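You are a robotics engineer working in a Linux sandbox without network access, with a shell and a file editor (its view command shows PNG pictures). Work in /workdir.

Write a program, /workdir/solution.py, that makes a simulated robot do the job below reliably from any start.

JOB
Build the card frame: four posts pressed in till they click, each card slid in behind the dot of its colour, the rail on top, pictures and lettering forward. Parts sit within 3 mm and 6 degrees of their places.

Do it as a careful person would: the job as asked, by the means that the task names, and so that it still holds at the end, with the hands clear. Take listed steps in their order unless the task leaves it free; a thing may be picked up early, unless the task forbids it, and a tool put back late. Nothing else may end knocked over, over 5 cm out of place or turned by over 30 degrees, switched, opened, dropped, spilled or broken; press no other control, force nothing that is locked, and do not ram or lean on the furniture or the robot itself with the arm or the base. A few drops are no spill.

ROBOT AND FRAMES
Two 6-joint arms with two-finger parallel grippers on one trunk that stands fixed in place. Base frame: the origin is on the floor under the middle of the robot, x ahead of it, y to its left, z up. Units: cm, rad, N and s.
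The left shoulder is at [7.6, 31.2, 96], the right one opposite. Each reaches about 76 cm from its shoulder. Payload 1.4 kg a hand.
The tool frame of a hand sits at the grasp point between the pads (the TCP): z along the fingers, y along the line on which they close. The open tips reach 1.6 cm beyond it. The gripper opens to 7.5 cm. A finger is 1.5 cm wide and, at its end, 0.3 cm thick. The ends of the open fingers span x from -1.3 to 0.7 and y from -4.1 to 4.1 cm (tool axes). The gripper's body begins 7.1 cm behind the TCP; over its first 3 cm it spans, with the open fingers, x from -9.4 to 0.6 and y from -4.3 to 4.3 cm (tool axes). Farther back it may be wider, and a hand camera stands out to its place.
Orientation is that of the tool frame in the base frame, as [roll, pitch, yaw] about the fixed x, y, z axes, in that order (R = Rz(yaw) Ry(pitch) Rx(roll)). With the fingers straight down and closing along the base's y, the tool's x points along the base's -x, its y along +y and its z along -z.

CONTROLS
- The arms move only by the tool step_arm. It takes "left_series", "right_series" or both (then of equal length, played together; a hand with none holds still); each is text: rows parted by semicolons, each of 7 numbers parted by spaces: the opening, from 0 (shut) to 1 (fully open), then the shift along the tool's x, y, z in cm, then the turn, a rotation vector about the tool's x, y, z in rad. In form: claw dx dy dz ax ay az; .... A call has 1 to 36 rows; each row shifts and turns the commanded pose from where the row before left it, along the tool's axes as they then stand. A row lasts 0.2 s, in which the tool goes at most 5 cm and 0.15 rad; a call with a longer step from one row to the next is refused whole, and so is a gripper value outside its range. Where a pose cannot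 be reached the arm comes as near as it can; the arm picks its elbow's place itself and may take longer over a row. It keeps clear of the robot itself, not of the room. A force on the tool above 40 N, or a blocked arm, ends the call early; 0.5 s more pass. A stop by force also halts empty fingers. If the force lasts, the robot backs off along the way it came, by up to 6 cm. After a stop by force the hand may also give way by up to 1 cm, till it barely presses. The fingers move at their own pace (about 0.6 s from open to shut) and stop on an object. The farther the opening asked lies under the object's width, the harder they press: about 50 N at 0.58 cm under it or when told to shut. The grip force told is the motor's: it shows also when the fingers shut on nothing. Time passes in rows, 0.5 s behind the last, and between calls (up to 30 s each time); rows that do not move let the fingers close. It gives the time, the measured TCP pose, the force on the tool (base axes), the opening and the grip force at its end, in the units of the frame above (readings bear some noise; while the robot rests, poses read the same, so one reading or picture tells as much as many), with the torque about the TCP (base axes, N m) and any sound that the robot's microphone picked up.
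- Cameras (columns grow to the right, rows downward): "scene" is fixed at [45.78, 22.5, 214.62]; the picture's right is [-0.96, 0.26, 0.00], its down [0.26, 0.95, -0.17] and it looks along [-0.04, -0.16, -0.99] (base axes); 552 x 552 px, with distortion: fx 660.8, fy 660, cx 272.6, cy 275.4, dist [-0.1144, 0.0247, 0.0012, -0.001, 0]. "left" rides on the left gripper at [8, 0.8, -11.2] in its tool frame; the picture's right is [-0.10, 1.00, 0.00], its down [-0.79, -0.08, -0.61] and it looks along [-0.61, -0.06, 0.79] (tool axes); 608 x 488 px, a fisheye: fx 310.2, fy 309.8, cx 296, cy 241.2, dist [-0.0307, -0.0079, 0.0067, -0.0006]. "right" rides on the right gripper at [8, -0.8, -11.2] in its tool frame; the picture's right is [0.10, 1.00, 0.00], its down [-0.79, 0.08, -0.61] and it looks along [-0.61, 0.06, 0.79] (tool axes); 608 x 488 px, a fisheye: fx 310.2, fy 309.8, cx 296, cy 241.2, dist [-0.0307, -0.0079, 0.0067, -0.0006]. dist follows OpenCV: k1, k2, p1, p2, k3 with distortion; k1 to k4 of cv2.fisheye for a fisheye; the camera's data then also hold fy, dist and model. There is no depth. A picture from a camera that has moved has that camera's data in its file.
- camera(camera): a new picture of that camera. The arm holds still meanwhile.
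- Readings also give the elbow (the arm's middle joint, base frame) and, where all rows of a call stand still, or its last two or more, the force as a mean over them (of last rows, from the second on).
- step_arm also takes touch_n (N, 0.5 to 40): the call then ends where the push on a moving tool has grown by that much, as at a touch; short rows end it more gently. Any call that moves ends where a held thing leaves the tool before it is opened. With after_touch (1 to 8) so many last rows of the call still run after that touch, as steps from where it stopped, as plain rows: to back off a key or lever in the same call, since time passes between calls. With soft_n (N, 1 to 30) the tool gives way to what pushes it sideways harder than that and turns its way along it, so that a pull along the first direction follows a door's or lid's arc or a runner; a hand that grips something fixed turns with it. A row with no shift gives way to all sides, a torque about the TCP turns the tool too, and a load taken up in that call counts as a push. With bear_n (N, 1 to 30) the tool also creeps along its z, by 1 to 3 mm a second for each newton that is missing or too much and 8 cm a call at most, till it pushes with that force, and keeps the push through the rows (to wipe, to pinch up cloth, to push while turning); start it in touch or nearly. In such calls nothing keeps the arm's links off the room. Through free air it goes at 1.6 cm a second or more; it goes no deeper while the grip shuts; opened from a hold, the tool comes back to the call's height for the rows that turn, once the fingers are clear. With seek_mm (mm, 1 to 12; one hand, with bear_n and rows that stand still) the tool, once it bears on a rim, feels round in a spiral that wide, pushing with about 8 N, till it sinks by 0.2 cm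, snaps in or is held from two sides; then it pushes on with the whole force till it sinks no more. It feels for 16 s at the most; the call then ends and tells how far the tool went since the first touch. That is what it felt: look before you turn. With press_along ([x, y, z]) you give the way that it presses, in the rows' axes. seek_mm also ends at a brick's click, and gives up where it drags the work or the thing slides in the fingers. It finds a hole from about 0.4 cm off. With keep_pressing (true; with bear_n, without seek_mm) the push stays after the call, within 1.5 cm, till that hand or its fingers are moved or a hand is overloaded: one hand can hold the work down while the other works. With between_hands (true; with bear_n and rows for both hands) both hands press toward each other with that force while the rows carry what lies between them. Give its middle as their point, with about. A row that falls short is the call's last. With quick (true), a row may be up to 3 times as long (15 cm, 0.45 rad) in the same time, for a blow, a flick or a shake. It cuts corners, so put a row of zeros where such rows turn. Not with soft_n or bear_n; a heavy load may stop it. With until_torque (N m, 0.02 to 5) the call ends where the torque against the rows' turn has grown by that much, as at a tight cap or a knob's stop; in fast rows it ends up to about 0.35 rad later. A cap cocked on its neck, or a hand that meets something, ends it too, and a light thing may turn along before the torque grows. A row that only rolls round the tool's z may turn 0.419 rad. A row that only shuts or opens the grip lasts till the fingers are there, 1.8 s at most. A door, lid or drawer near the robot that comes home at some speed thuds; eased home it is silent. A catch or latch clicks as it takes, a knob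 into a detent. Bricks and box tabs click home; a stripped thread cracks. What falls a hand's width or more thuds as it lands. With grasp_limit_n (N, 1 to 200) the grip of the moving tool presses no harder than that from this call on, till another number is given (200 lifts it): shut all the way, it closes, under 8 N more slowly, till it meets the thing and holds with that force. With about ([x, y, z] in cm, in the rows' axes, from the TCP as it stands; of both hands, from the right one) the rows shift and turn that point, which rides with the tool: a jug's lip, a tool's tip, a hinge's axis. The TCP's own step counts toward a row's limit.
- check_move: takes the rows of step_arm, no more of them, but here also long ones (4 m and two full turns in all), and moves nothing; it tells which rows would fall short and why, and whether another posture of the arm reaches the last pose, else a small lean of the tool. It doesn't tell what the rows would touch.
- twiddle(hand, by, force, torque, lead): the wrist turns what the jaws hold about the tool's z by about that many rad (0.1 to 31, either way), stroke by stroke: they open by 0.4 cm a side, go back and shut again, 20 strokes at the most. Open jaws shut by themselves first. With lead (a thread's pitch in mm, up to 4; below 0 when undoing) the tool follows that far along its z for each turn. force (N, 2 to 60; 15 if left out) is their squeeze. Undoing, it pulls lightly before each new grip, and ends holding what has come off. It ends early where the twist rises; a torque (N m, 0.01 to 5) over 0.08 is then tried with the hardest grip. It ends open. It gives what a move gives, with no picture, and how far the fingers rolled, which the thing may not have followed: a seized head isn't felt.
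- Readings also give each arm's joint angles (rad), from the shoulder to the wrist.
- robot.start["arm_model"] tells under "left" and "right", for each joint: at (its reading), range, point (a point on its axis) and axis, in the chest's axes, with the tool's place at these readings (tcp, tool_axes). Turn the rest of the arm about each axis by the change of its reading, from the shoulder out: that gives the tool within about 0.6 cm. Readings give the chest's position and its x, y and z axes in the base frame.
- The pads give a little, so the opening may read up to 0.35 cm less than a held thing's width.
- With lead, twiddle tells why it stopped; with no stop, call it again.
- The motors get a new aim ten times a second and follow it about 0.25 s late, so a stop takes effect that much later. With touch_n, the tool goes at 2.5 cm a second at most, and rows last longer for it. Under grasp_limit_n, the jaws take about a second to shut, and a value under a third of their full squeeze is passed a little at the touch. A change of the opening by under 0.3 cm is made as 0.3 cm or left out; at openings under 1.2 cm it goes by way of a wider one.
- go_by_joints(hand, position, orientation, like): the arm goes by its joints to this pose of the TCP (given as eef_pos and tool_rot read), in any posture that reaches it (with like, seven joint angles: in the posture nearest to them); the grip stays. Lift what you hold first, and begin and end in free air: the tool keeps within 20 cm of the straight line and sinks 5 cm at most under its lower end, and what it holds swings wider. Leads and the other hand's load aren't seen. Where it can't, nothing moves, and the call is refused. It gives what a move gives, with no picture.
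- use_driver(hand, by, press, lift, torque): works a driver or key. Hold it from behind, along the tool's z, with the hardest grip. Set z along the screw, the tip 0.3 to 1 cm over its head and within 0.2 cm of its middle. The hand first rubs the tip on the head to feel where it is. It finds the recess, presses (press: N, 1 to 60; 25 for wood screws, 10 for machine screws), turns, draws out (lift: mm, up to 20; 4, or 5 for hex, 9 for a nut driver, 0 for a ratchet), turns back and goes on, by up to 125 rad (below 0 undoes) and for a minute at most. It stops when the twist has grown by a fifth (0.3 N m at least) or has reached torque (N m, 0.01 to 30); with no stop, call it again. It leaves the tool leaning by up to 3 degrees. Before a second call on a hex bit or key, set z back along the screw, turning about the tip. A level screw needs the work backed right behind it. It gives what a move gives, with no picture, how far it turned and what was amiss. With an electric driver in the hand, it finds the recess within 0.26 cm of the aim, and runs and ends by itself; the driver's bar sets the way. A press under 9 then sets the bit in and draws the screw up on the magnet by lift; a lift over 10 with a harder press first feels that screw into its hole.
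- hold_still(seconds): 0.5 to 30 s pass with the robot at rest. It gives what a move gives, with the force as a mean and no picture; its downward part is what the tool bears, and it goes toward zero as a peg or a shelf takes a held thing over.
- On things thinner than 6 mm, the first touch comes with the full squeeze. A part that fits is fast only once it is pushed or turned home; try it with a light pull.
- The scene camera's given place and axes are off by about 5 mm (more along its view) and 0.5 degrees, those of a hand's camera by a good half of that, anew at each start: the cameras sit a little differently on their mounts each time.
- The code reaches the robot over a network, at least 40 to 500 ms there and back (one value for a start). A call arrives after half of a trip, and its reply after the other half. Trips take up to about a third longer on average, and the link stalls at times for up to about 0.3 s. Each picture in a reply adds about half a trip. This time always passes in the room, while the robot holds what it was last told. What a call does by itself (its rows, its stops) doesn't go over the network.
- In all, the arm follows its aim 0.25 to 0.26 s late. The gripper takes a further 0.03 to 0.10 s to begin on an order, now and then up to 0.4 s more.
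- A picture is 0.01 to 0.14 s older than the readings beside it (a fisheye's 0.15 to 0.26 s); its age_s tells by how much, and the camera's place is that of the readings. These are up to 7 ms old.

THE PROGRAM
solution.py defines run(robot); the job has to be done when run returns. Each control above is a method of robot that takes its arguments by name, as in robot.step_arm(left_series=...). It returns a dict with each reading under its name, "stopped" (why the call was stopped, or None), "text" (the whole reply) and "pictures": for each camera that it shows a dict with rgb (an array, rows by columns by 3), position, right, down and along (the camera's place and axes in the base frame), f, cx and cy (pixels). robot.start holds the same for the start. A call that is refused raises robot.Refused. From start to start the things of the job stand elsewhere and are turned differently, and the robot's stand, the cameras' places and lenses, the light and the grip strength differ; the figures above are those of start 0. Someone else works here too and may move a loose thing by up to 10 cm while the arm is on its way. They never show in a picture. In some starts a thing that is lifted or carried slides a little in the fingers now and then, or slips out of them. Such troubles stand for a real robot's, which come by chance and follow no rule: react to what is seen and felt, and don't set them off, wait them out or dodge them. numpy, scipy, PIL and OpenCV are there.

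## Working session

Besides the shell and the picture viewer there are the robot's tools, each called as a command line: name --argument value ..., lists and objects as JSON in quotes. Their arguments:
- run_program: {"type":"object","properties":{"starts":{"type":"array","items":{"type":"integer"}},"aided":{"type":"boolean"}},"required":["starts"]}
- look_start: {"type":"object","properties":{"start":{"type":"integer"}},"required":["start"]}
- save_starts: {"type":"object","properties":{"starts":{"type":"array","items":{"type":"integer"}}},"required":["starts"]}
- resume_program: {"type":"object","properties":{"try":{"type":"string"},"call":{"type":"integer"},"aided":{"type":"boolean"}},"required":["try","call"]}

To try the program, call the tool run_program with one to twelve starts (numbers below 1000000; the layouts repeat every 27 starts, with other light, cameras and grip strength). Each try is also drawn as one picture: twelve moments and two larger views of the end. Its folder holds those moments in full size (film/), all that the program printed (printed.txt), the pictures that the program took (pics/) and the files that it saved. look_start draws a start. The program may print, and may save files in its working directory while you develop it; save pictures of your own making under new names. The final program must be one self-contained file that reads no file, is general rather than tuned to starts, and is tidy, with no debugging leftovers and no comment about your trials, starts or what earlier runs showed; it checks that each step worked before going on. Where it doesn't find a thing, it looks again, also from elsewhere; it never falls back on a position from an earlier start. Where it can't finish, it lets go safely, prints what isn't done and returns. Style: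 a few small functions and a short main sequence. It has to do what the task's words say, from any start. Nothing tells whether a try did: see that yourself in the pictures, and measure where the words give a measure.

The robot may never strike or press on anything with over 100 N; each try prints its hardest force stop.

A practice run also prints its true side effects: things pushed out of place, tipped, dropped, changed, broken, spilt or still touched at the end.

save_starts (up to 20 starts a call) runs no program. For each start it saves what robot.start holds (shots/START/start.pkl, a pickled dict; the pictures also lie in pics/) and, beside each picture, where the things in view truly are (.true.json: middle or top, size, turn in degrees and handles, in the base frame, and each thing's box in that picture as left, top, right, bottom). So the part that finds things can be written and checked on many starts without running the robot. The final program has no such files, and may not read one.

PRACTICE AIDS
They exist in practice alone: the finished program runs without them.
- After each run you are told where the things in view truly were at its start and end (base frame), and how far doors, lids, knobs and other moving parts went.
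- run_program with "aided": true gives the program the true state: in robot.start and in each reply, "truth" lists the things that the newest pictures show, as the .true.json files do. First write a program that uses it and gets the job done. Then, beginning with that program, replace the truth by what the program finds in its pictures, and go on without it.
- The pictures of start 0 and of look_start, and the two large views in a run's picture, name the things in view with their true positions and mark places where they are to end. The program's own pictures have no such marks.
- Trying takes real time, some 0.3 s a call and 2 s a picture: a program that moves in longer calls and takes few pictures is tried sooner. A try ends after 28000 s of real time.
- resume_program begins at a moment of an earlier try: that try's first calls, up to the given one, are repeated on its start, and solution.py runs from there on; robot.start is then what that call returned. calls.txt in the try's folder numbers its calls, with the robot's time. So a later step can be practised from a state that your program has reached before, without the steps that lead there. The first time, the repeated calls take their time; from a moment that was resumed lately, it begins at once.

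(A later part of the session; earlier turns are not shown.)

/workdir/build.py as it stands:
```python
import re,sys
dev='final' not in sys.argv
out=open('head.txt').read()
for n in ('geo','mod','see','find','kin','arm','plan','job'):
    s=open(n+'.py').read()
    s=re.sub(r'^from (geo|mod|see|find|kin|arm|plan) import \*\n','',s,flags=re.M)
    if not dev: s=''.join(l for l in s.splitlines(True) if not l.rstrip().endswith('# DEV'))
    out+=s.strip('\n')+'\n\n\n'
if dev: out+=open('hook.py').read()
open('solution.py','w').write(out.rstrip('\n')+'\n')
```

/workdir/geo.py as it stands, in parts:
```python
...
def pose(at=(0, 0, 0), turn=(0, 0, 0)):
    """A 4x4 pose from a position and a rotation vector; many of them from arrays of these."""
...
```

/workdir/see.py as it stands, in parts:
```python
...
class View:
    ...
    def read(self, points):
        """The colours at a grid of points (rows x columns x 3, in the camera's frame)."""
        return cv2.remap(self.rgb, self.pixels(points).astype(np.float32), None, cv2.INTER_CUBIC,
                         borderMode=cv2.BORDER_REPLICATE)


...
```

```bash
cd /workdir && cat job.py
```

```text
from plan import *

# ---------------------------------------------------------------- the bench

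LOOKOUTS = [(0, (25, 18, 97), -15), (1, (25, -18, 97), 15), (0, (28, 48, 98), 0), (1, (28, -48, 98), 0)]


class Bench:
    """The two arms, and what is known of the things on the table."""

    def __init__(self, robot):
        self.robot, self.arms = robot, [Arm(robot, side) for side in ("left", "right")]
        self.camera = Thing("camera", None, camera_pose(robot.start["pictures"]["scene"]), (0.5, 0.5, 0.8, 0.5, 0.5, 0.5))
        self.base, self.rail = make_base(), make_rail()
        self.post_holder = make_holder("post holder", (5, 7.5, 0.8), POST_SEATS, (1.35, 1.55, 2.2))
        self.card_holder = make_holder("card holder", (5.8, 7.8, 1), CARD_SEATS, (4.3, 1, 2.6))
        self.posts = [make_post(self.post_holder, seat) for seat in POST_SEATS]
        self.cards = [make_card(self.card_holder, seat) for seat in CARD_SEATS]
        self.things = [self.base, self.rail, self.post_holder, self.card_holder] + self.posts + self.cards
        self.stages, self.done, self.may_move, self.nearest = [], [], [self.rail, self.card_holder], None

    def loose(self):
        return [t for t in self.things if t.parent is None]

    def park(self, *arms):
        for arm in arms:
            rest = tool((24, 47 * arm.outward, 102), 0, 10)
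            if norm(twist(arm.hand.world, rest)[:3]) > 4:
                arm.follow(route(arm, rest, self.things), 4.5)

    def travel(self, arm, goal):
        self.park(*[other for other in self.arms if other is not arm])
        arm.follow(route(arm, goal, self.things), 3.5 if arm.load else 4.5)

    def look(self, arm, *wanted):
        """Fit the hand, its load, the loose things and the wanted ones to a picture, which must bear the wanted out."""
        view, scene = arm.view(), self.things + [arm.hand] + arm.fingers
        before = arm.hand.world  # DEV
        if arm.load:
            self.follow_load(arm, view, scene)
        fit([view], scene, [arm.hand], (16, 8) if arm.sightings else (40, 16, 8), starts=4)
        fit([view], scene, [t for t in scene if t in (arm.hand, arm.load, *self.loose(), *wanted)], (4, 3))
        outline = Outline(view, scene, 3)
        shot(arm, outline, self, before, wanted)  # DEV
        for thing in wanted:
            if outline.agreement(*family(thing.line()[-1], self.things))[0] < 0.6 or outline.agreement(thing)[0] < 0.5:
                raise Setback(f"the {thing.name} is not where it was")
        if outline.agreement(*[t for t in self.things if t is not arm.load])[0] > 0.6:
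            arm.learn()
        return view

    def follow_load(self, arm, view, scene):
        """Fit the load's pose in the hand, searching widely if it has slid."""
        load, slack = arm.load, arm.load.slack
        fit([view], scene, [load], (12, 5), starts=8, only=load)

    def lookout(self, index):
        arm, at, yaw = LOOKOUTS[index]
        self.travel(self.arms[arm], tool(at, yaw, 25))
        return self.look(self.arms[arm])

    def survey(self):
        """Make sure of every loose thing: from above, and then from the hands for as long as one is missing."""
        self.park(*self.arms)
        view, missing = View(self.robot.camera(camera="scene")["pictures"]["scene"], self.camera), self.loose()
        fit([view], self.things, [self.camera], (10, 4, 3), starts=4)
        for index in range(len(LOOKOUTS) + 1):
            missing = [t for t in missing if agreement(view, self.things, *family(t, self.things)) < 0.75
                       and not find(view, t, self.things)]
            shot(None, Outline(view, self.things, 3), self, None, ())  # DEV
            if not missing:
                return
            if index < len(LOOKOUTS):
                view = self.lookout(index)
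        raise Setback("cannot find the " + " or the ".join(t.name for t in missing))


# ---------------------------------------------------------------- what goes where

Task = collections.namedtuple("Task", "name parts seats grips")
HALF_TURN = pose(turn=(0, 0, 180))


def read_marks(bench):
    """Tell the colours of dots and cards and which way cards and rail face, and list the tasks."""
    samples = collections.defaultdict(list)
    for index in (0, 1):
        view = bench.lookout(index)
        for key, thing, grid in marks(bench):
            samples[key] += colours(view, bench.things, thing, *grid)
    log({k: (len(v), np.mean(v, 0).round(2) if v else 0) for k, v in samples.items()})  # DEV

    def brightness(key):
        return np.mean(samples[key], 0)[1] if len(samples[key]) > 3 else np.nan

    for n, card in enumerate(bench.cards):
        side = max((-1, 1), key=lambda s: len(samples["face", n, s]))
        if (brightness(("face", n, side)) > 0.3) != (side < 0):
            card.local = card.local @ HALF_TURN
    side = max((-1, 1), key=lambda s: len(samples["plate", s]))
    if (brightness(("plate", side)) > 1.3 * brightness(("wood", side))) != (side < 0):
        bench.rail.local = bench.rail.local @ HALF_TURN
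    paint = np.array([[likeness(np.array(samples[kind, n]))[:, RED:BLUE + 1].mean(0) for n in range(3)] for kind in ("dot", "rim")])
    log(paint)  # DEV
    order = max(itertools.permutations(range(3)), key=lambda p: (unit(paint[0]) * unit(paint[1][list(p)])).sum())
    posts = [Task("a post", bench.posts, [pose((x, 0, DECK)) @ turn for turn in (STAY[0], HALF_TURN)], POST_GRIPS) for x in SOCKETS]
    cards = [Task("the " + ("red", "green", "blue")[paint[0, bay].argmax()] + " card", [bench.cards[n]],
                  [pose((BAYS[bay], 0, DECK))], CARD_GRIPS) for bay, n in enumerate(order)]
    bench.stages = [posts, cards, [Task("the rail", [bench.rail], [pose((0, 0, DECK + POST_HEIGHT))], RAIL_GRIPS)]]
    bench.nearest = min(footprint(t)[:, 0].min() for t in bench.loose())


def marks(bench):
    """Where to read colours: a key, the thing, and the x, y and z of a grid of points on it."""
    spread = np.linspace(-1, 1, 7)
    for n, card in enumerate(bench.cards):
        yield ("dot", n), bench.base, (BAYS[n] + 0.4 * spread, -2.2 + 0.4 * spread, [DECK])
        yield ("rim", n), card, (3.2 * spread, 0.1 * spread, [CARD_HEIGHT])
        for side in (-1, 1):
            yield ("face", n, side), card, (2.6 * spread, [0.35 * side], 6 + 3.4 * spread)
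    for side in (-1, 1):
        yield ("plate", side), bench.rail, (4 * spread, [1.2 * side], 0.85 + 0.3 * spread)
        yield ("wood", side), bench.rail, ((-12, -10, -8, 8, 10, 12), [1.2 * side], 0.85 + 0.3 * spread)


def open_parts(bench, task):
    """The parts that may still serve for a task."""
    held = [arm.load for arm in bench.arms if arm.load in task.parts]
    return held or [p for p in task.parts if p not in bench.done]


def best_way(bench, task):
    return cheapest(bench.arms, open_parts(bench, task), bench.base.world @ np.array(task.seats), task.grips, bench.things)


def toil(bench, thing, moves):
    """What the open tasks would cost, the later stages counting less, if the thing got each of these moves."""
    total = 0
    for n, stage in enumerate(filter(None, bench.stages)):
        for task in stage:
            parts = open_parts(bench, task)
            table = prices(bench.arms, parts, bench.base.world @ np.array(task.seats), task.grips, bench.things,
                           moves if thing in parts[0].line() else STAY, moves if thing is bench.base else STAY)
            total = total + least(table) * (0.4 if n else 1)
    return total


# ---------------------------------------------------------------- handling


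def take_hold(bench, way, grips):
    """Close the fingers on a part where it stands."""
    arm, part = way.arm, way.part
    arm.opening = grips.opening
    bench.travel(arm, raised(part.world @ way.grasp, way.above + 1))
    bench.look(arm, part)
    if norm(twist(arm.hand.world, part.world @ way.grasp)[:2]) > 0.5:
        arm.hover(raised(part.world @ way.grasp, way.above), 1)
    arm.move(raised(part.world @ way.grasp, 0.7), 1.5, touch_n=15)
    bench.look(arm, part)
    for height in (0.4, 0, 0):
        arm.hover(raised(part.world @ way.grasp, height), 0.9)
        log("miss", twist(raised(part.world @ way.grasp, height), arm.hand.world))  # DEV
        if not height and norm(twist(arm.hand.world, part.world @ way.grasp)[:3]) < 0.25:
            break
    arm.grip(0)
    log("width", arm.width)  # DEV
    if abs(arm.width + 0.1 - abs(way.grasp[:3, 1]) @ (part.high - part.low)) > 0.3:
        raise Setback(f"the fingers did not close on the {part.name}")


def pick(bench, way, grips):
    arm, part = way.arm, way.part
    take_hold(bench, way, grips)
    bench.look(arm, part)
    off, across = vector(inverse(part.world @ way.grasp) @ arm.hand.world), abs(way.grasp[:3, 1])
    log("grasp off", off)  # DEV
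    arm.load, arm.clicked, part.parent, part.slack = part, False, arm.hand, np.r_[0.12 - 0.08 * across, 0.3 + 1.7 * across]
    part.local = inverse(way.grasp @ pose(off[:3] * (1, 0, 1), off[3:] * (0, 1, 0)))
    arm.move(raised(arm.hand.world, 3), 1)


def let_go(arm, grips, above):
    arm.load = None
    arm.grip(grips.opening)
    arm.move(raised(arm.hand.world, above))


def level(m):
    """The pose on the table that is nearest to this one."""
    return pose((m[0, 3], m[1, 3], TABLE), (0, 0, np.degrees(np.arctan2(m[1, 0], m[0, 0]))))


def settle(bench, arm, thing):
    """See where a thing that was just let go has come to stand."""
    thing.slack = (0.8, 0.8, 0, 0, 0, 3)
    try:
        bench.look(arm, thing)
    finally:
        thing.slack = ON_TABLE


def drag(bench, thing, move, handles, grips):
    """Slide a thing over the table by a part that stands in it."""
    way = min((cheapest(bench.arms, [h], [h.world], grips, bench.things, move[None]) for h in handles), key=lambda w: w.price)
    arm, goal = way.arm, move @ thing.world
    log("DRAG", thing.name, vector(thing.world), vector(goal), way.price, arm.side, vector(way.grasp))  # DEV
    take_hold(bench, way, grips)
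    hold = inverse(thing.world) @ arm.hand.world
    arm.move(goal @ hold, 0.8)
    log("lag", arm.order - arm.q, arm.force, twist(goal @ hold, arm.hand.world))  # DEV
    arm.drive([arm.order + arm.aim(goal @ hold) - arm.q], 0.5)
    thing.world = level(arm.hand.world @ inverse(hold))
    arm.drive([arm.aim(thing.world @ hold) + arm.sag], 0.5)
    thing.world = level(arm.hand.world @ inverse(hold))
    log("dragged", vector(thing.world))  # DEV
    let_go(arm, grips, way.above)
    settle(bench, arm, thing)
    log("stands", vector(thing.world))  # DEV


def set_rail_aside(bench, frame):
    """Lay the rail on bare table, from where it can be brought onto a frame that stands at `frame`."""
    rail, view = bench.rail, bench.lookout(2)
    top = from_above(view, 0)
    bare = (top.max(-1) < 1.25 * top.min(-1)) & (top[..., 1] > 0.5)
    cv2.imwrite("bare.png", np.vstack([np.clip(top[..., ::-1] * 150, 0, 255), np.dstack([bare * 255] * 3)]).astype(np.uint8))  # DEV
    bare = cv2.blur(bare.astype(np.float32), (13, 13)) > 0.9
    x, y = rail.world[:2, 3]
    moves = sliding(rail, steps_of(bench.nearest - x + np.arange(1, 16, 1.5), np.arange(20, 70, 2.5) - y,
                                   [a + b for a in (0, 180) for b in range(-30, 31, 10)])[1:])
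    points = moved(moves, footprint(rail))
    cells = np.clip((points[..., :2] - GRID[0, 0]) / CELL, 0, np.array(bare.shape) - 1).astype(int)
    moves = moves[bare[cells[..., 0], cells[..., 1]].all(1) & (points[..., 0].min(1) > bench.nearest)
                  & (gaps(rail, moves, [t for t in bench.loose() if t is not rail]) > 2.5)]
    log("spots", len(moves))  # DEV
    if not len(moves):
        return
    seat = frame @ bench.stages[-1][0].seats[0]
    price = (least(prices(bench.arms, [rail], [rail.world], RAIL_GRIPS, bench.things, after=moves)) + 0.2 * moves[:, 1] @ rail.world[:, 3]
             + least(prices(bench.arms, [rail], [seat], RAIL_GRIPS, [bench.post_holder], before=moves)))
    goal = moves[price.argmin()] @ rail.world
    way = cheapest(bench.arms, [rail], [rail.world], RAIL_GRIPS, bench.things, moves[price.argmin()][None])
    log("ASIDE", vector(goal), way.price, vector(way.grasp))  # DEV
    pick(bench, way, RAIL_GRIPS)
    put_down(bench, way.arm, goal)


def put_down(bench, arm, goal):
    part = arm.load
    bench.travel(arm, raised(goal, 2.5) @ inverse(part.local))
    bench.look(arm)
    arm.hover(raised(goal, 1.2) @ inverse(part.local), 1)
    arm.hover(raised(goal, 0.6) @ inverse(part.local), 0.7)
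    arm.sink(1.4)
    log("down", vector(part.world), arm.force)  # DEV
    part.parent, part.local = None, level(part.world)
    let_go(arm, RAIL_GRIPS, 4)
    settle(bench, arm, part)


def shift(bench, thing, steps, handles, grips, worth):
    """Slide a thing by the one of these steps that eases the open tasks most, if that is worth it."""
    others = [t for t in bench.loose() if t is not thing]
    movable = thing is bench.base and bench.rail.parent is None and bench.rail in bench.may_move
    steps = steps[passable(thing, steps, [t for t in others if t is not bench.rail or not movable], bench.nearest - 3)]
    moves = sliding(thing, steps)
    hold = np.min([least(prices(bench.arms, [h], [h.world], grips, bench.things, after=moves))
                   + 3 * norm(h.local[:2, 3]) for h in handles], 0)
    price = toil(bench, thing, moves) + (worth + 0.3 * hold + 0.5 * norm(steps * (1, 1, 0.2))) * steps.any(1)
    free = np.where(passable(thing, steps, others, bench.nearest - 3), price, np.inf)
    log("shift", thing.name, price[0], price.min(), steps[price.argmin()], free.min(), steps[free.argmin()])  # DEV
    if free.min() > price.min() + 30:
        set_rail_aside(bench, moves[price.argmin()] @ thing.world)
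        bench.may_move.remove(bench.rail)
        return shift(bench, thing, steps, handles, grips, worth)
    if free.argmin():
        drag(bench, thing, moves[free.argmin()], handles, grips)
    return free.argmin() > 0


def bring_in_reach(bench, stage):
    """Draw the base, and if need be the card holder a little, to where the arms can do the tasks."""
    handles = [p for p in bench.posts if p in bench.done]
    if handles and max(best_way(bench, task).price for task in stage) > 15:
        shift(bench, bench.base, steps_of(np.arange(-18, 1, 1.5), np.arange(-9, 10, 1.5), range(-24, 25, 8)), handles, HANDLE_GRIPS, 5)
    handles = [c for c in bench.cards if c.parent is bench.card_holder]
    if stage[0].grips is CARD_GRIPS and bench.card_holder in bench.may_move and max(best_way(bench, task).price for task in stage) > 40:
        if shift(bench, bench.card_holder, steps_of(range(-4, 1), (-1, 0, 1), range(-18, 19, 6)), handles, CARD_GRIPS, 30):
            bench.may_move.remove(bench.card_holder)


def thread(bench, arm, seat, grips):
    """Bring the load over its seat and lower it, again and again if it meets a rim, till it has entered."""
    part = arm.load

    def goal(x, y, height):
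        return bench.base.world @ pose((x, y, height)) @ seat @ inverse(part.local)

    def feet():
        """Where the ends of the part's foot are, from where they belong."""
        ends = np.array([(part.low[0] + 0.85, 0, part.low[2]), (part.high[0] - 0.85, 0, part.low[2])])
        return moved(inverse(bench.base.world) @ part.world, ends) - moved(seat, ends)

    bench.travel(arm, goal(0, 0, grips.rims[0] + 1.5))
    bench.look(arm, bench.base)
    log("in hand", vector(inverse(part.local)))  # DEV
    arm.hover(goal(0, 0, grips.rims[0] + 0.9), 1)
    for attempt in range(20):
        aside = 0.05 * np.sqrt(max(attempt - 2, 0)) * np.array([np.cos(2.4 * attempt), np.sin(2.4 * attempt)])
        for _ in range(3):
            arm.hover(goal(*aside, grips.rims[0] + 0.45), 0.6)
            log("hover", aside, feet().ravel())  # DEV
            if norm(feet()[:, :2] - aside).max() < 0.12:
                break
        for rim in grips.rims:
            arm.sink(feet()[:, 2].max() - rim + 0.7)
            log("sunk", feet().ravel(), arm.force)  # DEV
            if feet()[:, 2].max() > rim - 0.25:
                break
        bench.look(arm, bench.base)
        log("seen", feet().ravel(), vector(inverse(part.local)))  # DEV
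        if feet()[:, 2].max() < grips.rims[-1] - 0.25 and norm(feet()[:, :2]).max() < 0.3:
            return goal, feet
        arm.move(raised(arm.hand.world, grips.rims[0] + 0.4 - feet()[:, 2].min()), 1)
    raise Setback(f"the {part.name} does not go in")


def push_home(bench, arm, seat, grips, goal, feet):
    part = arm.load
    arm.move(goal(0, 0, 0), 1.5, touch_n=18)
    log("home", feet().ravel(), arm.force)  # DEV
    for force in grips.forces:
        arm.press(arm.aim(goal(0, 0, 0)), force, moved(part.local, (0, 0, part.low[2])))
        log("press", force, feet().ravel(), arm.force)  # DEV
        if part not in bench.posts:
            bench.look(arm, bench.base)
            log("seen", feet().ravel())  # DEV
        home = arm.clicked if part in bench.posts else feet()[:, 2].max() < 0.2
        if home:
            break
    arm.press(arm.aim(goal(0, 0, 0)), 0, np.zeros(3))
    if not home:
        raise Setback(f"the {part.name} does not go home")


def fit_next(bench, stage):
    """Put the part that is easiest now in its place."""
    bring_in_reach(bench, stage)
    ways = [best_way(bench, task) for task in stage]
    way, task = min(zip(ways, stage), key=lambda pair: pair[0].price + 4 * abs(pair[1].seats[0][0, 3]) * (not bench.done))
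    arm, part, seat = way.arm, way.part, task.seats[way.goal]
    log("TASK", task.name, seat[0, 3], arm.side, way.price, vector(way.grasp), "t", arm.time)  # DEV
    pick(bench, way, task.grips)
    push_home(bench, arm, seat, task.grips, *thread(bench, arm, seat, task.grips))
    part.parent, part.local, part.slack = bench.base, seat, (0.05, 0.05, 0.3, 0.5, 0.5, 0.5)
    let_go(arm, task.grips, way.above)
    bench.look(arm, part)
    off = vector(inverse(seat) @ part.local)
    log("placed", off)  # DEV
    if abs(off[2]) > 0.3:
        raise Setback(f"{task.name} does not sit right")
    part.local, part.slack = seat, SEATED
    bench.done.append(part)
    stage.remove(task)


def run(robot):
    bench = Bench(robot)
    try:
        bench.survey()
        read_marks(bench)
        for stage in bench.stages:
            while stage:
                fit_next(bench, stage)
        bench.lookout(0)
        bench.lookout(1)
        bench.park(*bench.arms)
    except Setback as trouble:
        print("Not done:", trouble)
```

```bash
cd /workdir && cat runs/014_start2/log.txt; echo; cat runs/014_start5/log.txt; ls runs/014_start2
```

```text
find base [0.68 0.76 0.93 0.47 0.47 0.48 0.48 0.53 0.64]
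find rail [0.68 0.99 0.99 0.57 0.57 0.59 0.59 0.64 0.64]
find post holder [0.68 0.86 0.86 0.42 0.41 0.06 0.08 0.17 0.23]
find card holder [0.68 0.6  0.86]
look 1 None t0 0.90 1436
look 2 l t10 0.88 1258 jump [-0.16 -0.18 -0.35  2.01  1.59  2.63]
look 3 r t16 0.86 1276 jump [-0.51 -1.32  0.3  -0.62  0.33 -0.09]
{('dot', 0): (98, array([0.31, 0.63, 0.37], dtype=float32)), ('rim', 0): (98, array([0.5 , 0.67, 1.07], dtype=float32)), ('face', 0, -1): (98, array([0.95, 1.  , 1.05], dtype=float32)), ('face', 0, 1): (0, 0), ('dot', 1): (98, array([0.84, 0.27, 0.28], dtype=float32)), ('rim', 1): (98, array([1.03, 0.48, 0.47], dtype=float32)), ('face', 1, -1): (77, array([0.84, 0.7 , 0.64], dtype=float32)), ('face', 1, 1): (0, 0), ('dot', 2): (98, array([0.27, 0.46, 0.88], dtype=float32)), ('rim', 2): (98, array([0.54, 0.75, 0.53], dtype=float32)), ('face', 2, -1): (57, array([0.74, 0.83, 0.74], dtype=float32)), ('face', 2, 1): (0, 0), ('plate', -1): (0, 0), ('wood', -1): (0, 0), ('plate', 1): (98, array([0.54, 0.47, 0.3 ], dtype=float32)), ('wood', 1): (84, array([0.3 , 0.23, 0.18], dtype=float32))}
[[[0.   0.98 0.  ]
  [0.92 0.   0.  ]
  [0.   0.   0.94]]

 [[0.   0.   0.94]
  [0.91 0.   0.  ]
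  [0.   0.78 0.  ]]]
TASK a post -4.2 left 0.0 [ -0.2   0.    8.    0.  165.    0. ] t 13.6
look 4 l t23 0.90 388 post 0.87 38 jump [ 0.11 -0.76  0.52  0.13  0.5  -0.11]
look 5 l t28 0.88 374 post 0.91 42 jump [ 0.06 -0.27  0.03 -0.07 -0.03 -0.  ]
miss [ 0.11  0.02  0.19 -0.07 -0.3  -0.15]
miss [ 0.02  0.04 -0.06 -0.03 -0.21  0.05]
width 1.91
look 6 l t35 0.86 364 post 0.89 38 jump [-0.   -0.03 -0.03  0.11  0.03 -0.12]
grasp off [-0.03 -0.01  0.26 -0.6   0.15 -0.04]
look 7 l t44 0.85 466 base 0.94 106 post 0.80 104 jump [-0.06  0.16 -0.21  0.4   0.45  0.76]
in hand [ -0.15  -0.     7.8    0.36 164.6    0.36]
hover [0. 0.] [-0.08 -0.01  1.52 -0.08 -0.01  1.52]
sunk [-0.22  0.06  0.54 -0.22  0.06  0.54] [ 1.  -0.2  0.1]
look 8 l t51 0.82 410 base 0.95 102 post 0.75 93 jump [-0.08 -0.24  0.06 -0.12 -0.1  -0.3 ]
seen [-0.01 -0.02  0.63 -0.01 -0.02  0.63] [ -0.41  -0.01   7.76   0.56 162.7    0.47]
TEXT ['heard: snap']
home [0.06 0.01 0.04 0.06 0.01 0.04] [ 5.8 -3.4  0.5]
press 12 [ 0.03 -0.17 -0.29  0.03 -0.17 -0.29] [ 3.2 -3.3 11. ]
look 9 l t60 0.79 673 post 0.76 145 jump [ 0.08  0.2  -0.06 -0.08  0.09  0.19]
placed [ 0.01  0.02 -0.03 -0.07 -0.29  0.12]

find base [0.68 0.77 0.97 0.44 0.45 0.45 0.46 0.48 0.61]
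find rail [0.68 0.94 0.94 0.55 0.55 0.52 0.52 0.68 0.68]
find post holder [0.68 0.85 0.85 0.53 0.53 0.16 0.16 0.15 0.2 ]
find card holder [0.68 0.72 0.86 0.31 0.34]
look 1 None t0 0.90 1241
look 2 l t8 0.89 1383 jump [-0.78 -0.26  0.68 -0.31 -3.99  0.96]
look 3 r t13 0.89 1354 jump [-0.9   0.49  0.58 -0.06 -1.9  -1.61]
{('dot', 0): (98, array([0.38, 0.63, 0.41], dtype=float32)), ('rim', 0): (98, array([0.56, 0.71, 1.09], dtype=float32)), ('face', 0, -1): (98, array([1.04, 1.11, 1.19], dtype=float32)), ('face', 0, 1): (0, 0), ('dot', 1): (98, array([0.9 , 0.32, 0.31], dtype=float32)), ('rim', 1): (98, array([0.95, 0.48, 0.48], dtype=float32)), ('face', 1, -1): (86, array([0.99, 0.89, 0.84], dtype=float32)), ('face', 1, 1): (0, 0), ('dot', 2): (98, array([0.31, 0.49, 0.89], dtype=float32)), ('rim', 2): (98, array([0.6 , 0.88, 0.63], dtype=float32)), ('face', 2, -1): (63, array([0.93, 1.06, 0.98], dtype=float32)), ('face', 2, 1): (0, 0), ('plate', -1): (98, array([0.67, 0.56, 0.34], dtype=float32)), ('wood', -1): (84, array([0.36, 0.26, 0.2 ], dtype=float32)), ('plate', 1): (0, 0), ('wood', 1): (0, 0)}
[[[0.   0.9  0.  ]
  [0.95 0.   0.  ]
  [0.   0.   0.96]]

 [[0.   0.   0.94]
  [0.83 0.   0.  ]
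  [0.   0.97 0.  ]]]
TASK a post -4.2 left 7.323155925312844 [  0.     0.2    8.   110.4  110.4  -29.58] t 11.3
look 4 l t20 0.90 625 post 0.91 26 jump [-0.32  0.27 -0.46 -0.02 -0.12  0.2 ]
look 5 l t25 0.91 528 post 0.93 45 jump [-0.08  0.    0.05 -0.   -0.16 -0.09]
miss [ 0.05 -0.01  0.03  0.08 -0.04  0.17]
miss [-0.05  0.    0.12 -0.01 -0.11 -0.12]
width 1.62
look 6 l t31 0.89 526 post 0.90 26 jump [-0.05 -0.18 -0.01 -0.03  0.08 -0.32]
grasp off [ 0.04  0.   -0.1   0.39 -0.18  0.07]
look 7 l t36 0.94 451 base 0.96 272 post 0.89 74 jump [ 0.1   0.08 -0.33  0.35  0.05  0.19]
in hand [  0.01   0.13   8.24 110.62 110.77 -29.53]
hover [0. 0.] [0.11 0.01 1.57 0.11 0.01 1.57]
sunk [0.03 0.   1.11 0.03 0.   1.11] [ 1.5 -2.2  8.2]
look 8 l t43 0.93 439 base 0.95 268 post 0.89 72 jump [-0.17 -0.25  0.02 -0.08  0.05 -0.38]
seen [ 0.31 -0.12  1.06  0.31 -0.12  1.06] [  0.01   0.27   8.31 110.15 110.3  -30.24]
hover [-0.  0.] [ 0.06 -0.03  1.57  0.06 -0.03  1.57]
sunk [ 0.05 -0.02  0.38  0.05 -0.02  0.38] [ 1.5 -1.2  0.4]
look 9 l t48 0.93 427 base 0.95 263 post 0.90 76 jump [-0.   -0.02 -0.02  0.12 -0.07  0.17]
seen [ 0.03 -0.02  0.35  0.03 -0.02  0.35] [  0.02   0.29   8.32 110.04 110.23 -30.4 ]
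home [0.05 0.02 0.17 0.05 0.02 0.17] [ 1.6 -1.3 -0.1]
press 12 [-0.05 -0.15 -0.09 -0.05 -0.15 -0.09] [ 1.9 -1.4 12.7]
press 18 [-0.11 -0.38 -0.28 -0.11 -0.38 -0.28] [-0.7 -0.5 17.3]
TEXT ['heard: snap']
press 24 [-0.4  -0.58 -0.69 -0.4  -0.58 -0.69] [-2.6  1.  22.2]
look 10 l t63 0.95 489 post 0.97 94 jump [ 0.11  0.16 -0.12 -0.04 -0.07  0.34]
placed [ 0.   -0.   -0.01  0.13  0.11 -0.07]
001.jpg
001.pkl
002.jpg
002.pkl
003.jpg
003.pkl
004.jpg
004.pkl
005.jpg
005.pkl
006.jpg
006.pkl
007.jpg
007.pkl
008.jpg
008.pkl
009.jpg
009.pkl
calls.txt
film
film.png
log.txt
pics
printed.txt
solution.py
```

```bash
cd /workdir && python3 - <<'E'
s=open('job.py').read()
s=s.replace('''Task = collections.namedtuple("Task", "name parts seats grips")
HALF_TURN = pose(turn=(0, 0, 180))
''','''HALF_TURN = pose(turn=(0, 0, 180))


class Task:
    """One of these parts has to go to one of these seats (poses in the base's frame)."""

    def __init__(self, name, parts, seats, grips):
        self.name, self.parts, self.seats, self.grips = name, parts, seats, grips
''')
open('job.py','w').write(s)
E
python3 build.py
```

```text
(no output)
```

run_program --starts '[2,5]' --aided true

```text
start 2: the program ran to its end; ended at 234 s after 118 calls; force stops 0; side effects: none; picture: runs/015_start2/film.png
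truly, at the start (base frame, cm): frame base middle [46.5, 6.4, 76.1], turned -87.0 degrees; prize card middle [46.2, -21.9, 81.1], turned -103.0 degrees; prize card middle [41.0, -18.2, 81.1], turned -103.0 degrees; prize card middle [34.6, -19.2, 81.1], turned -103.0 degrees; frame rail middle [34.1, 6.9, 75.8], turned -82.0 degrees; grooved post middle [38.0, 35.7, 82.4], turned -103.0 degrees; grooved post middle [47.7, 33.4, 82.4], turned -103.0 degrees; grooved post middle [36.7, 30.2, 82.4], turned -103.0 degrees; grooved post middle [46.4, 28.0, 82.4], turned -103.0 degrees; card holder middle [40.7, -19.4, 76.3], turned -103.0 degrees; post holder middle [42.2, 31.8, 76.1], turned -103.0 degrees; block battery middle [58.5, -8.5, 75.8], turned -90.0 degrees; plastic drawer tag middle [57.0, -18.0, 75.3], turned -90.0 degrees; battery tester test button middle [62.7, 1.0, 77.8], slid to -0.0 (shut 0.0, open 0.3); block battery middle [63.5, -8.5, 75.8], turned -90.0 degrees; tag printer clear button middle [62.4, -18.2, 78.8], slid to -0.0 (shut 0.0, open 0.3)
truly, at the end (base frame, cm): frame base middle [46.5, 6.4, 76.1], turned -87.0 degrees; prize card middle [46.2, -21.9, 81.1], turned -103.0 degrees; prize card middle [41.0, -18.2, 81.1], turned -103.0 degrees; prize card middle [34.6, -19.2, 81.1], turned -103.0 degrees; frame rail middle [34.1, 6.9, 75.8], turned -82.0 degrees; grooved post middle [47.1, -6.2, 82.5], turned 93.0 degrees; grooved post middle [45.9, 19.0, 82.5], turned 93.0 degrees; grooved post middle [46.7, 2.2, 82.5], turned -87.0 degrees; grooved post middle [46.3, 10.6, 82.5], turned 92.0 degrees; post holder middle [42.2, 31.8, 76.1], turned -103.0 degrees; card holder middle [40.7, -19.4, 76.3], turned -103.0 degrees; block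 battery middle [58.5, -8.5, 75.8], turned -90.0 degrees; battery tester test button middle [62.7, 1.0, 77.8], slid to -0.0 (shut 0.0, open 0.3); colored pencil middle [64.0, 16.4, 83.3], turned 0.0 degrees; colored pencil middle [66.5, 12.1, 83.3], turned 0.0 degrees; battery tester middle [66.5, 1.0, 76.7], turned -90.0 degrees
truly, parts that move: battery tester test button slides from 0 (shut) to 3 (open) mm: -0 at the start, -0 to -0 on the way, -0 at the end; tag printer clear button slides from 0 (shut) to 3 (open) mm: -0 at the start, -0 to -0 on the way, -0 at the end; tag printer print button slides from 0 (shut) to 3 (open) mm: -0 at the start, -0 to -0 on the way, -0 at the end; tag printer m button slides from 0 (shut) to 3 (open) mm: -0 at the start, -0 to -0 on the way, -0 at the end
Not done: the rail is not where it was

start 5: the program ran to its end; ended at 66 s after 35 calls; force stops 0; side effects: none; picture: runs/015_start5/film.png
truly, at the start (base frame, cm): frame base middle [52.2, -3.5, 76.1], turned -98.0 degrees; prize card middle [50.7, -28.6, 81.1], turned -83.0 degrees; prize card middle [44.4, -26.9, 81.1], turned -83.0 degrees; prize card middle [38.8, -30.0, 81.1], turned -83.0 degrees; frame rail middle [36.8, -3.8, 75.8], turned -92.0 degrees; grooved post middle [42.2, 25.0, 82.4], turned -78.0 degrees; grooved post middle [52.0, 27.1, 82.4], turned -78.0 degrees; grooved post middle [43.3, 19.5, 82.4], turned -78.0 degrees; grooved post middle [53.1, 21.6, 82.4], turned -78.0 degrees; card holder middle [44.6, -28.1, 76.3], turned -83.0 degrees; block battery middle [63.5, -18.5, 75.8], turned -90.0 degrees; plastic drawer tag middle [62.0, -28.0, 75.3], turned -90.0 degrees; battery tester test button middle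 [67.7, -9.0, 77.8], slid to -0.0 (shut 0.0, open 0.3); post holder middle [47.7, 23.3, 76.1], turned -78.0 degrees; block battery middle [68.5, -18.5, 75.8], turned -90.0 degrees; tag printer clear button middle [67.4, -28.2, 78.8], slid to -0.0 (shut 0.0, open 0.3)
truly, at the end (base frame, cm): frame base middle [52.2, -3.5, 76.1], turned -98.0 degrees; prize card middle [50.7, -28.6, 81.1], turned -83.0 degrees; prize card middle [44.4, -26.9, 81.1], turned -83.0 degrees; prize card middle [38.8, -30.0, 81.1], turned -83.0 degrees; frame rail middle [36.8, -3.8, 75.8], turned -92.0 degrees; grooved post middle [42.2, 25.0, 82.4], turned -78.0 degrees; grooved post middle [52.0, 27.1, 82.4], turned -78.0 degrees; grooved post middle [52.7, 0.6, 82.5], turned -98.0 degrees; grooved post middle [53.1, 21.6, 82.4], turned -78.0 degrees; card holder middle [44.6, -28.1, 76.3], turned -83.0 degrees; post holder middle [47.7, 23.3, 76.1], turned -78.0 degrees; block battery middle [63.5, -18.5, 75.8], turned -90.0 degrees; battery tester test button middle [67.7, -9.0, 77.8], slid to -0.0 (shut 0.0, open 0.3); colored pencil middle [69.0, 6.4, 83.3], turned 0.0 degrees; block battery middle [68.5, -18.5, 75.8], turned -90.0 degrees; plastic drawer tag middle [62.0, -28.0, 75.3], turned -90.0 degrees
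truly, parts that move: battery tester test button slides from 0 (shut) to 3 (open) mm: -0 at the start, -0 to -0 on the way, -0 at the end; tag printer clear button slides from 0 (shut) to 3 (open) mm: -0 at the start, -0 to -0 on the way, -0 at the end
Not done: the rail is not where it was
```

```bash
cd /workdir && tail -n +14 runs/015_start2/log.txt; echo; tail -n +30 runs/015_start5/log.txt
```

```text
  [0.91 0.   0.  ]
  [0.   0.76 0.  ]]]
TASK a post -4.2 left 0.0 [ -0.2   0.    8.    0.  165.    0. ] t 13.0
look 4 l t22 0.90 348 post 0.93 29 jump [ 0.14 -0.87  0.52  0.12  0.51  0.04]
look 5 l t28 0.88 435 post 0.94 55 jump [ 0.   -0.2   0.03 -0.15  0.05 -0.14]
miss [ 0.   -0.03  0.01  0.   -0.03 -0.02]
miss [-0.01  0.17 -0.12 -0.    0.03 -0.02]
width 1.91
look 6 l t34 0.86 364 post 0.89 41 jump [ 0.04 -0.01 -0.04  0.06  0.01  0.1 ]
grasp off [-0.13 -0.01  0.24 -0.36 -0.19  0.11]
look 7 l t44 0.86 477 base 0.94 106 post 0.84 108 jump [-0.15  0.34 -0.29  0.37  0.47  0.75]
in hand [  0.01  -0.01   7.81   0.37 164.6    0.41]
hover [0. 0.] [0.03 0.1  1.67 0.03 0.1  1.67]
sunk [0.   0.04 0.85 0.   0.04 0.85] [-0.7  0.7  2.2]
look 8 l t51 0.85 436 base 0.94 106 post 0.87 109 jump [-0.02 -0.39  0.19 -0.19 -0.2  -0.55]
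seen [0.4  0.03 1.05 0.4  0.03 1.05] [  0.01  -0.01   7.8    0.45 164.68   0.36]
hover [-0.  0.] [-0.01 -0.15  1.52 -0.01 -0.15  1.52]
hover [-0.  0.] [0.12 0.1  1.61 0.12 0.1  1.61]
hover [-0.  0.] [0.02 0.02 1.52 0.02 0.02 1.52]
sunk [-0.02 -0.09  0.55 -0.02 -0.09  0.55] [-0.9  0.7  0.2]
look 9 l t61 0.83 435 base 0.93 99 post 0.82 116 jump [ 0.04 -0.02 -0.    0.01 -0.03  0.03]
seen [ 0.03 -0.03  0.54  0.03 -0.03  0.54] [ -0.    -0.01   7.81   0.5  164.86   0.03]
home [ 0.07 -0.02  0.08  0.07 -0.02  0.08] [ 1.  -0.7  3.6]
press 12 [-0.02 -0.29 -0.17 -0.02 -0.29 -0.17] [-3.9  0.8  9.7]
TEXT ['heard: snap']
press 18 [ 0.07 -0.34 -0.38  0.07 -0.34 -0.38] [ 1.7 -1.9 15.6]
look 10 l t73 0.81 670 post 0.80 145 jump [ 0.09  0.14 -0.11 -0.03  0.14  0.13]
placed [ 0.    0.01 -0.02 -0.13 -0.3   0.06]
TASK a post -12.6 left 0.0 [ -0.2   0.    8.    0.  165.    0. ] t 73.0
look 11 l t80 0.89 254 post 0.87 69 jump [-0.03 -0.17 -0.04 -0.04  0.19 -0.04]
look 12 l t83 0.86 320 post 0.88 75 jump [ 0.04 -0.06  0.06 -0.01 -0.12  0.1 ]
miss [ 0.17  0.13 -0.01 -0.01  0.03  0.1 ]
miss [-0.08  0.03 -0.09 -0.1   0.16 -0.04]
width 1.91
look 13 l t90 0.85 303 post 0.77 63 jump [ 0.02  0.05 -0.06  0.07  0.05  0.01]
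grasp off [-0.02 -0.01  0.14 -0.73  0.02  0.16]
look 14 l t99 0.84 500 base 0.94 117 post 0.78 105 jump [ 0.15 -0.07  0.08 -0.12  0.42 -0.06]
in hand [ -0.19   0.01   7.81  -0.03 163.39  -0.2 ]
hover [0. 0.] [0.09 0.02 1.51 0.09 0.02 1.51]
sunk [0.03 0.06 1.26 0.03 0.06 1.26] [ 2.1 -0.3  8.9]
look 15 l t106 0.81 468 base 0.94 111 post 0.77 106 jump [-0.09 -0.1   0.08 -0.04 -0.3  -0.09]
seen [0.12 0.02 1.35 0.12 0.02 1.35] [ -0.16  -0.     7.8    0.06 163.52  -0.13]
hover [-0.  0.] [0.05 0.12 1.53 0.05 0.12 1.53]
hover [-0.  0.] [ 0.   -0.15  1.5   0.   -0.15  1.5 ]
hover [-0.  0.] [-0.07 -0.03  1.56 -0.07 -0.03  1.56]
sunk [-0.18  0.03  0.43 -0.18  0.03  0.43] [-0.7  0.   4.4]
look 16 l t117 0.82 445 base 0.92 101 post 0.78 106 jump [-0.02  0.05 -0.06 -0.05  0.02  0.07]
seen [-0.17  0.04  0.36 -0.17  0.04  0.36] [ -0.22   0.01   7.82   0.03 163.39  -0.24]
home [-0.13  0.03  0.34 -0.13  0.03  0.34] [-2.3  0.7  2.5]
press 12 [-0.17 -0.14  0.14 -0.17 -0.14  0.14] [-1.9 -0.5 12.2]
press 18 [-0.26 -0.35  0.02 -0.26 -0.35  0.02] [-1.8 -0.8 18.1]
TEXT ['heard: snap']
press 24 [-0.19 -0.6  -0.32 -0.19 -0.6  -0.32] [ 1.6 -0.3 23.1]
look 17 l t129 0.81 767 post 0.91 135 jump [-0.    0.07 -0.06  0.12 -0.21  0.12]
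placed [-0.01  0.01  0.06 -0.14 -0.57  0.02]
TASK a post 4.2 left 2.0393575764418443 [  0.     0.2    8.   116.4  116.4  -20.53] t 129.2
look 18 l t133 0.87 1133 post 0.92 30 jump [-0.11 -0.23  0.05 -0.26 -0.17  0.12]
look 19 l t137 0.88 967 post 0.85 65 jump [ 0.01 -0.03 -0.02 -0.   -0.09  0.06]
miss [0.04 0.08 0.09 0.16 0.17 0.01]
miss [ 0.09  0.07 -0.12  0.07  0.19  0.31]
width 1.63
look 20 l t144 0.88 989 post 0.71 39 jump [-0.02  0.04  0.01  0.09 -0.07  0.11]
grasp off [ 0.02  0.02  0.1  -0.89 -0.05 -0.45]
look 21 l t151 0.93 682 base 0.97 237 post 0.93 138 jump [ 0.13  0.1  -0.15  0.49 -0.1   0.17]
in hand [  0.     0.1    7.86 115.96 116.25 -19.95]
hover [0. 0.] [0.03 0.03 1.65 0.03 0.03 1.65]
sunk [-0.06  0.    0.3  -0.06  0.    0.3 ] [1.5 0.4 1.1]
look 22 l t158 0.93 657 base 0.96 223 post 0.94 146 jump [-0.08 -0.1  -0.02  0.14 -0.05 -0.09]
seen [-0.02 -0.1   0.39 -0.02 -0.1   0.39] [ -0.01  -0.03   7.76 116.23 116.76 -19.3 ]
home [-0.02 -0.07  0.15 -0.02 -0.07  0.15] [-3.3  2.6  1.6]
press 12 [-0.09 -0.28 -0.16 -0.09 -0.28 -0.16] [-1.9  1.6 10.6]
press 18 [-0.15 -0.44 -0.3  -0.15 -0.44 -0.3 ] [ 0.8 -1.7 15.6]
TEXT ['heard: snap']
press 24 [-0.31 -0.79 -0.67 -0.31 -0.79 -0.67] [-1.4  0.4 21. ]
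look 23 l t172 0.94 737 post 0.96 192 jump [-0.02  0.01 -0.11  0.1   0.05  0.03]
placed [ 0.02  0.02 -0.01  0.13 -0.12 -0.04]
TASK a post 12.6 left 12.837353972063628 [ -0.2   0.    8.    0.  145.    0. ] t 172.2
look 24 l t176 0.90 158 post 0.89 77 jump [ 0.05 -0.26 -0.   -0.07  0.05  0.33]
look 25 l t180 0.84 159 post 0.79 65 jump [ 0.01  0.07 -0.04 -0.49  0.06  0.26]
miss [-0.02  0.12 -0.2  -0.05  0.69 -0.15]
miss [ 0.07  0.07  0.09  0.07 -0.27 -0.02]
width 1.91
look 26 l t186 0.81 168 post 0.78 69 jump [ 0.01  0.03 -0.   -0.1   0.   -0.05]
grasp off [-0.1   0.    0.05  0.22 -0.33 -0.07]
look 27 l t197 0.73 420 base 0.89 20 post 0.69 44 jump [ 0.08  0.29 -0.03  0.37  0.28  0.25]
in hand [ -0.19   0.01   8.06  -0.03 144.44  -0.17]
hover [0. 0.] [ 0.06 -0.16  1.59  0.06 -0.16  1.59]
hover [0. 0.] [ 0.08 -0.09  1.71  0.08 -0.09  1.71]
hover [0. 0.] [ 0.02 -0.02  1.55  0.02 -0.02  1.55]
sunk [-0.09  0.14  0.38 -0.09  0.14  0.38] [-0.6 -0.1 -0.4]
look 28 l t208 0.73 360 base 0.84 25 post 0.62 42 jump [-0.18 -0.18 -0.02 -0.04  0.06 -0.25]
seen [ 0.16 -0.01  0.4   0.16 -0.01  0.4 ] [ -0.09   0.02   8.04  -0.22 145.16  -0.42]
home [0.13 0.01 0.15 0.13 0.01 0.15] [-1.8  0.6  1.7]
press 12 [-0.06 -0.25 -0.22 -0.06 -0.25 -0.22] [ 0.1 -0.4 10.2]
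TEXT ['heard: snap']
press 18 [-0.16 -0.45 -0.51 -0.16 -0.45 -0.51] [ 1.  -0.3 19.9]
look 29 l t221 0.73 578 post 0.84 108 jump [-0.01  0.07 -0.07  0.16 -0.01  0.1 ]
placed [-0.    0.   -0.01 -0.05  0.15 -0.28]
shift base 481.3607729144609 22.638004941338718 [-13.5  -1.5  -8. ] 192.87500292795943 [-4.5 -3.   8. ]
look 30 l t228 0.87 960 jump [-0.24  0.11  0.05 -0.48 -0.05  0.4 ]
spots 326
ASIDE [ 44.85  52.5   75.     0.     0.   -61.93] 0.0 [  0.   0.   2.   0. 165.   0.]
look 31 l t233 0.43 457 rail 0.24 156 jump [ 0.11  0.27 -0.09  0.72  0.02  0.2 ]

home [ 0.05 -0.06  0.2   0.05 -0.06  0.2 ] [-0.4 -1.4  1. ]
press 12 [-0.07 -0.22 -0.04 -0.07 -0.22 -0.04] [ 1.2  0.4 10.9]
press 18 [-0.2  -0.39 -0.23 -0.2  -0.39 -0.23] [-4.5  1.3 15.3]
TEXT ['heard: snap']
press 24 [-0.32 -0.68 -0.57 -0.32 -0.68 -0.57] [-2.9  2.8 21.2]
look 9 l t54 0.95 499 post 0.97 93 jump [ 0.09  0.11 -0.05 -0.01 -0.08  0.1 ]
placed [ 0.    0.   -0.02  0.15  0.1  -0.01]
shift base 232.21671583380822 27.485316114371 [-15.   3.   8.] 82.62106290315889 [-7.5 -1.5  0. ]
look 10 l t59 0.91 810 jump [-0.34 -0.04 -0.12 -0.55 -0.02  0.14]
spots 674
ASIDE [37.04 45.   75.    0.    0.   88.79] 0.0 [  0.   0.   2.   0. 165.   0.]
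look 11 l t65 0.69 374 rail 0.49 157 jump [-0.01  0.1  -0.11  0.4  -0.31  0.34]
```

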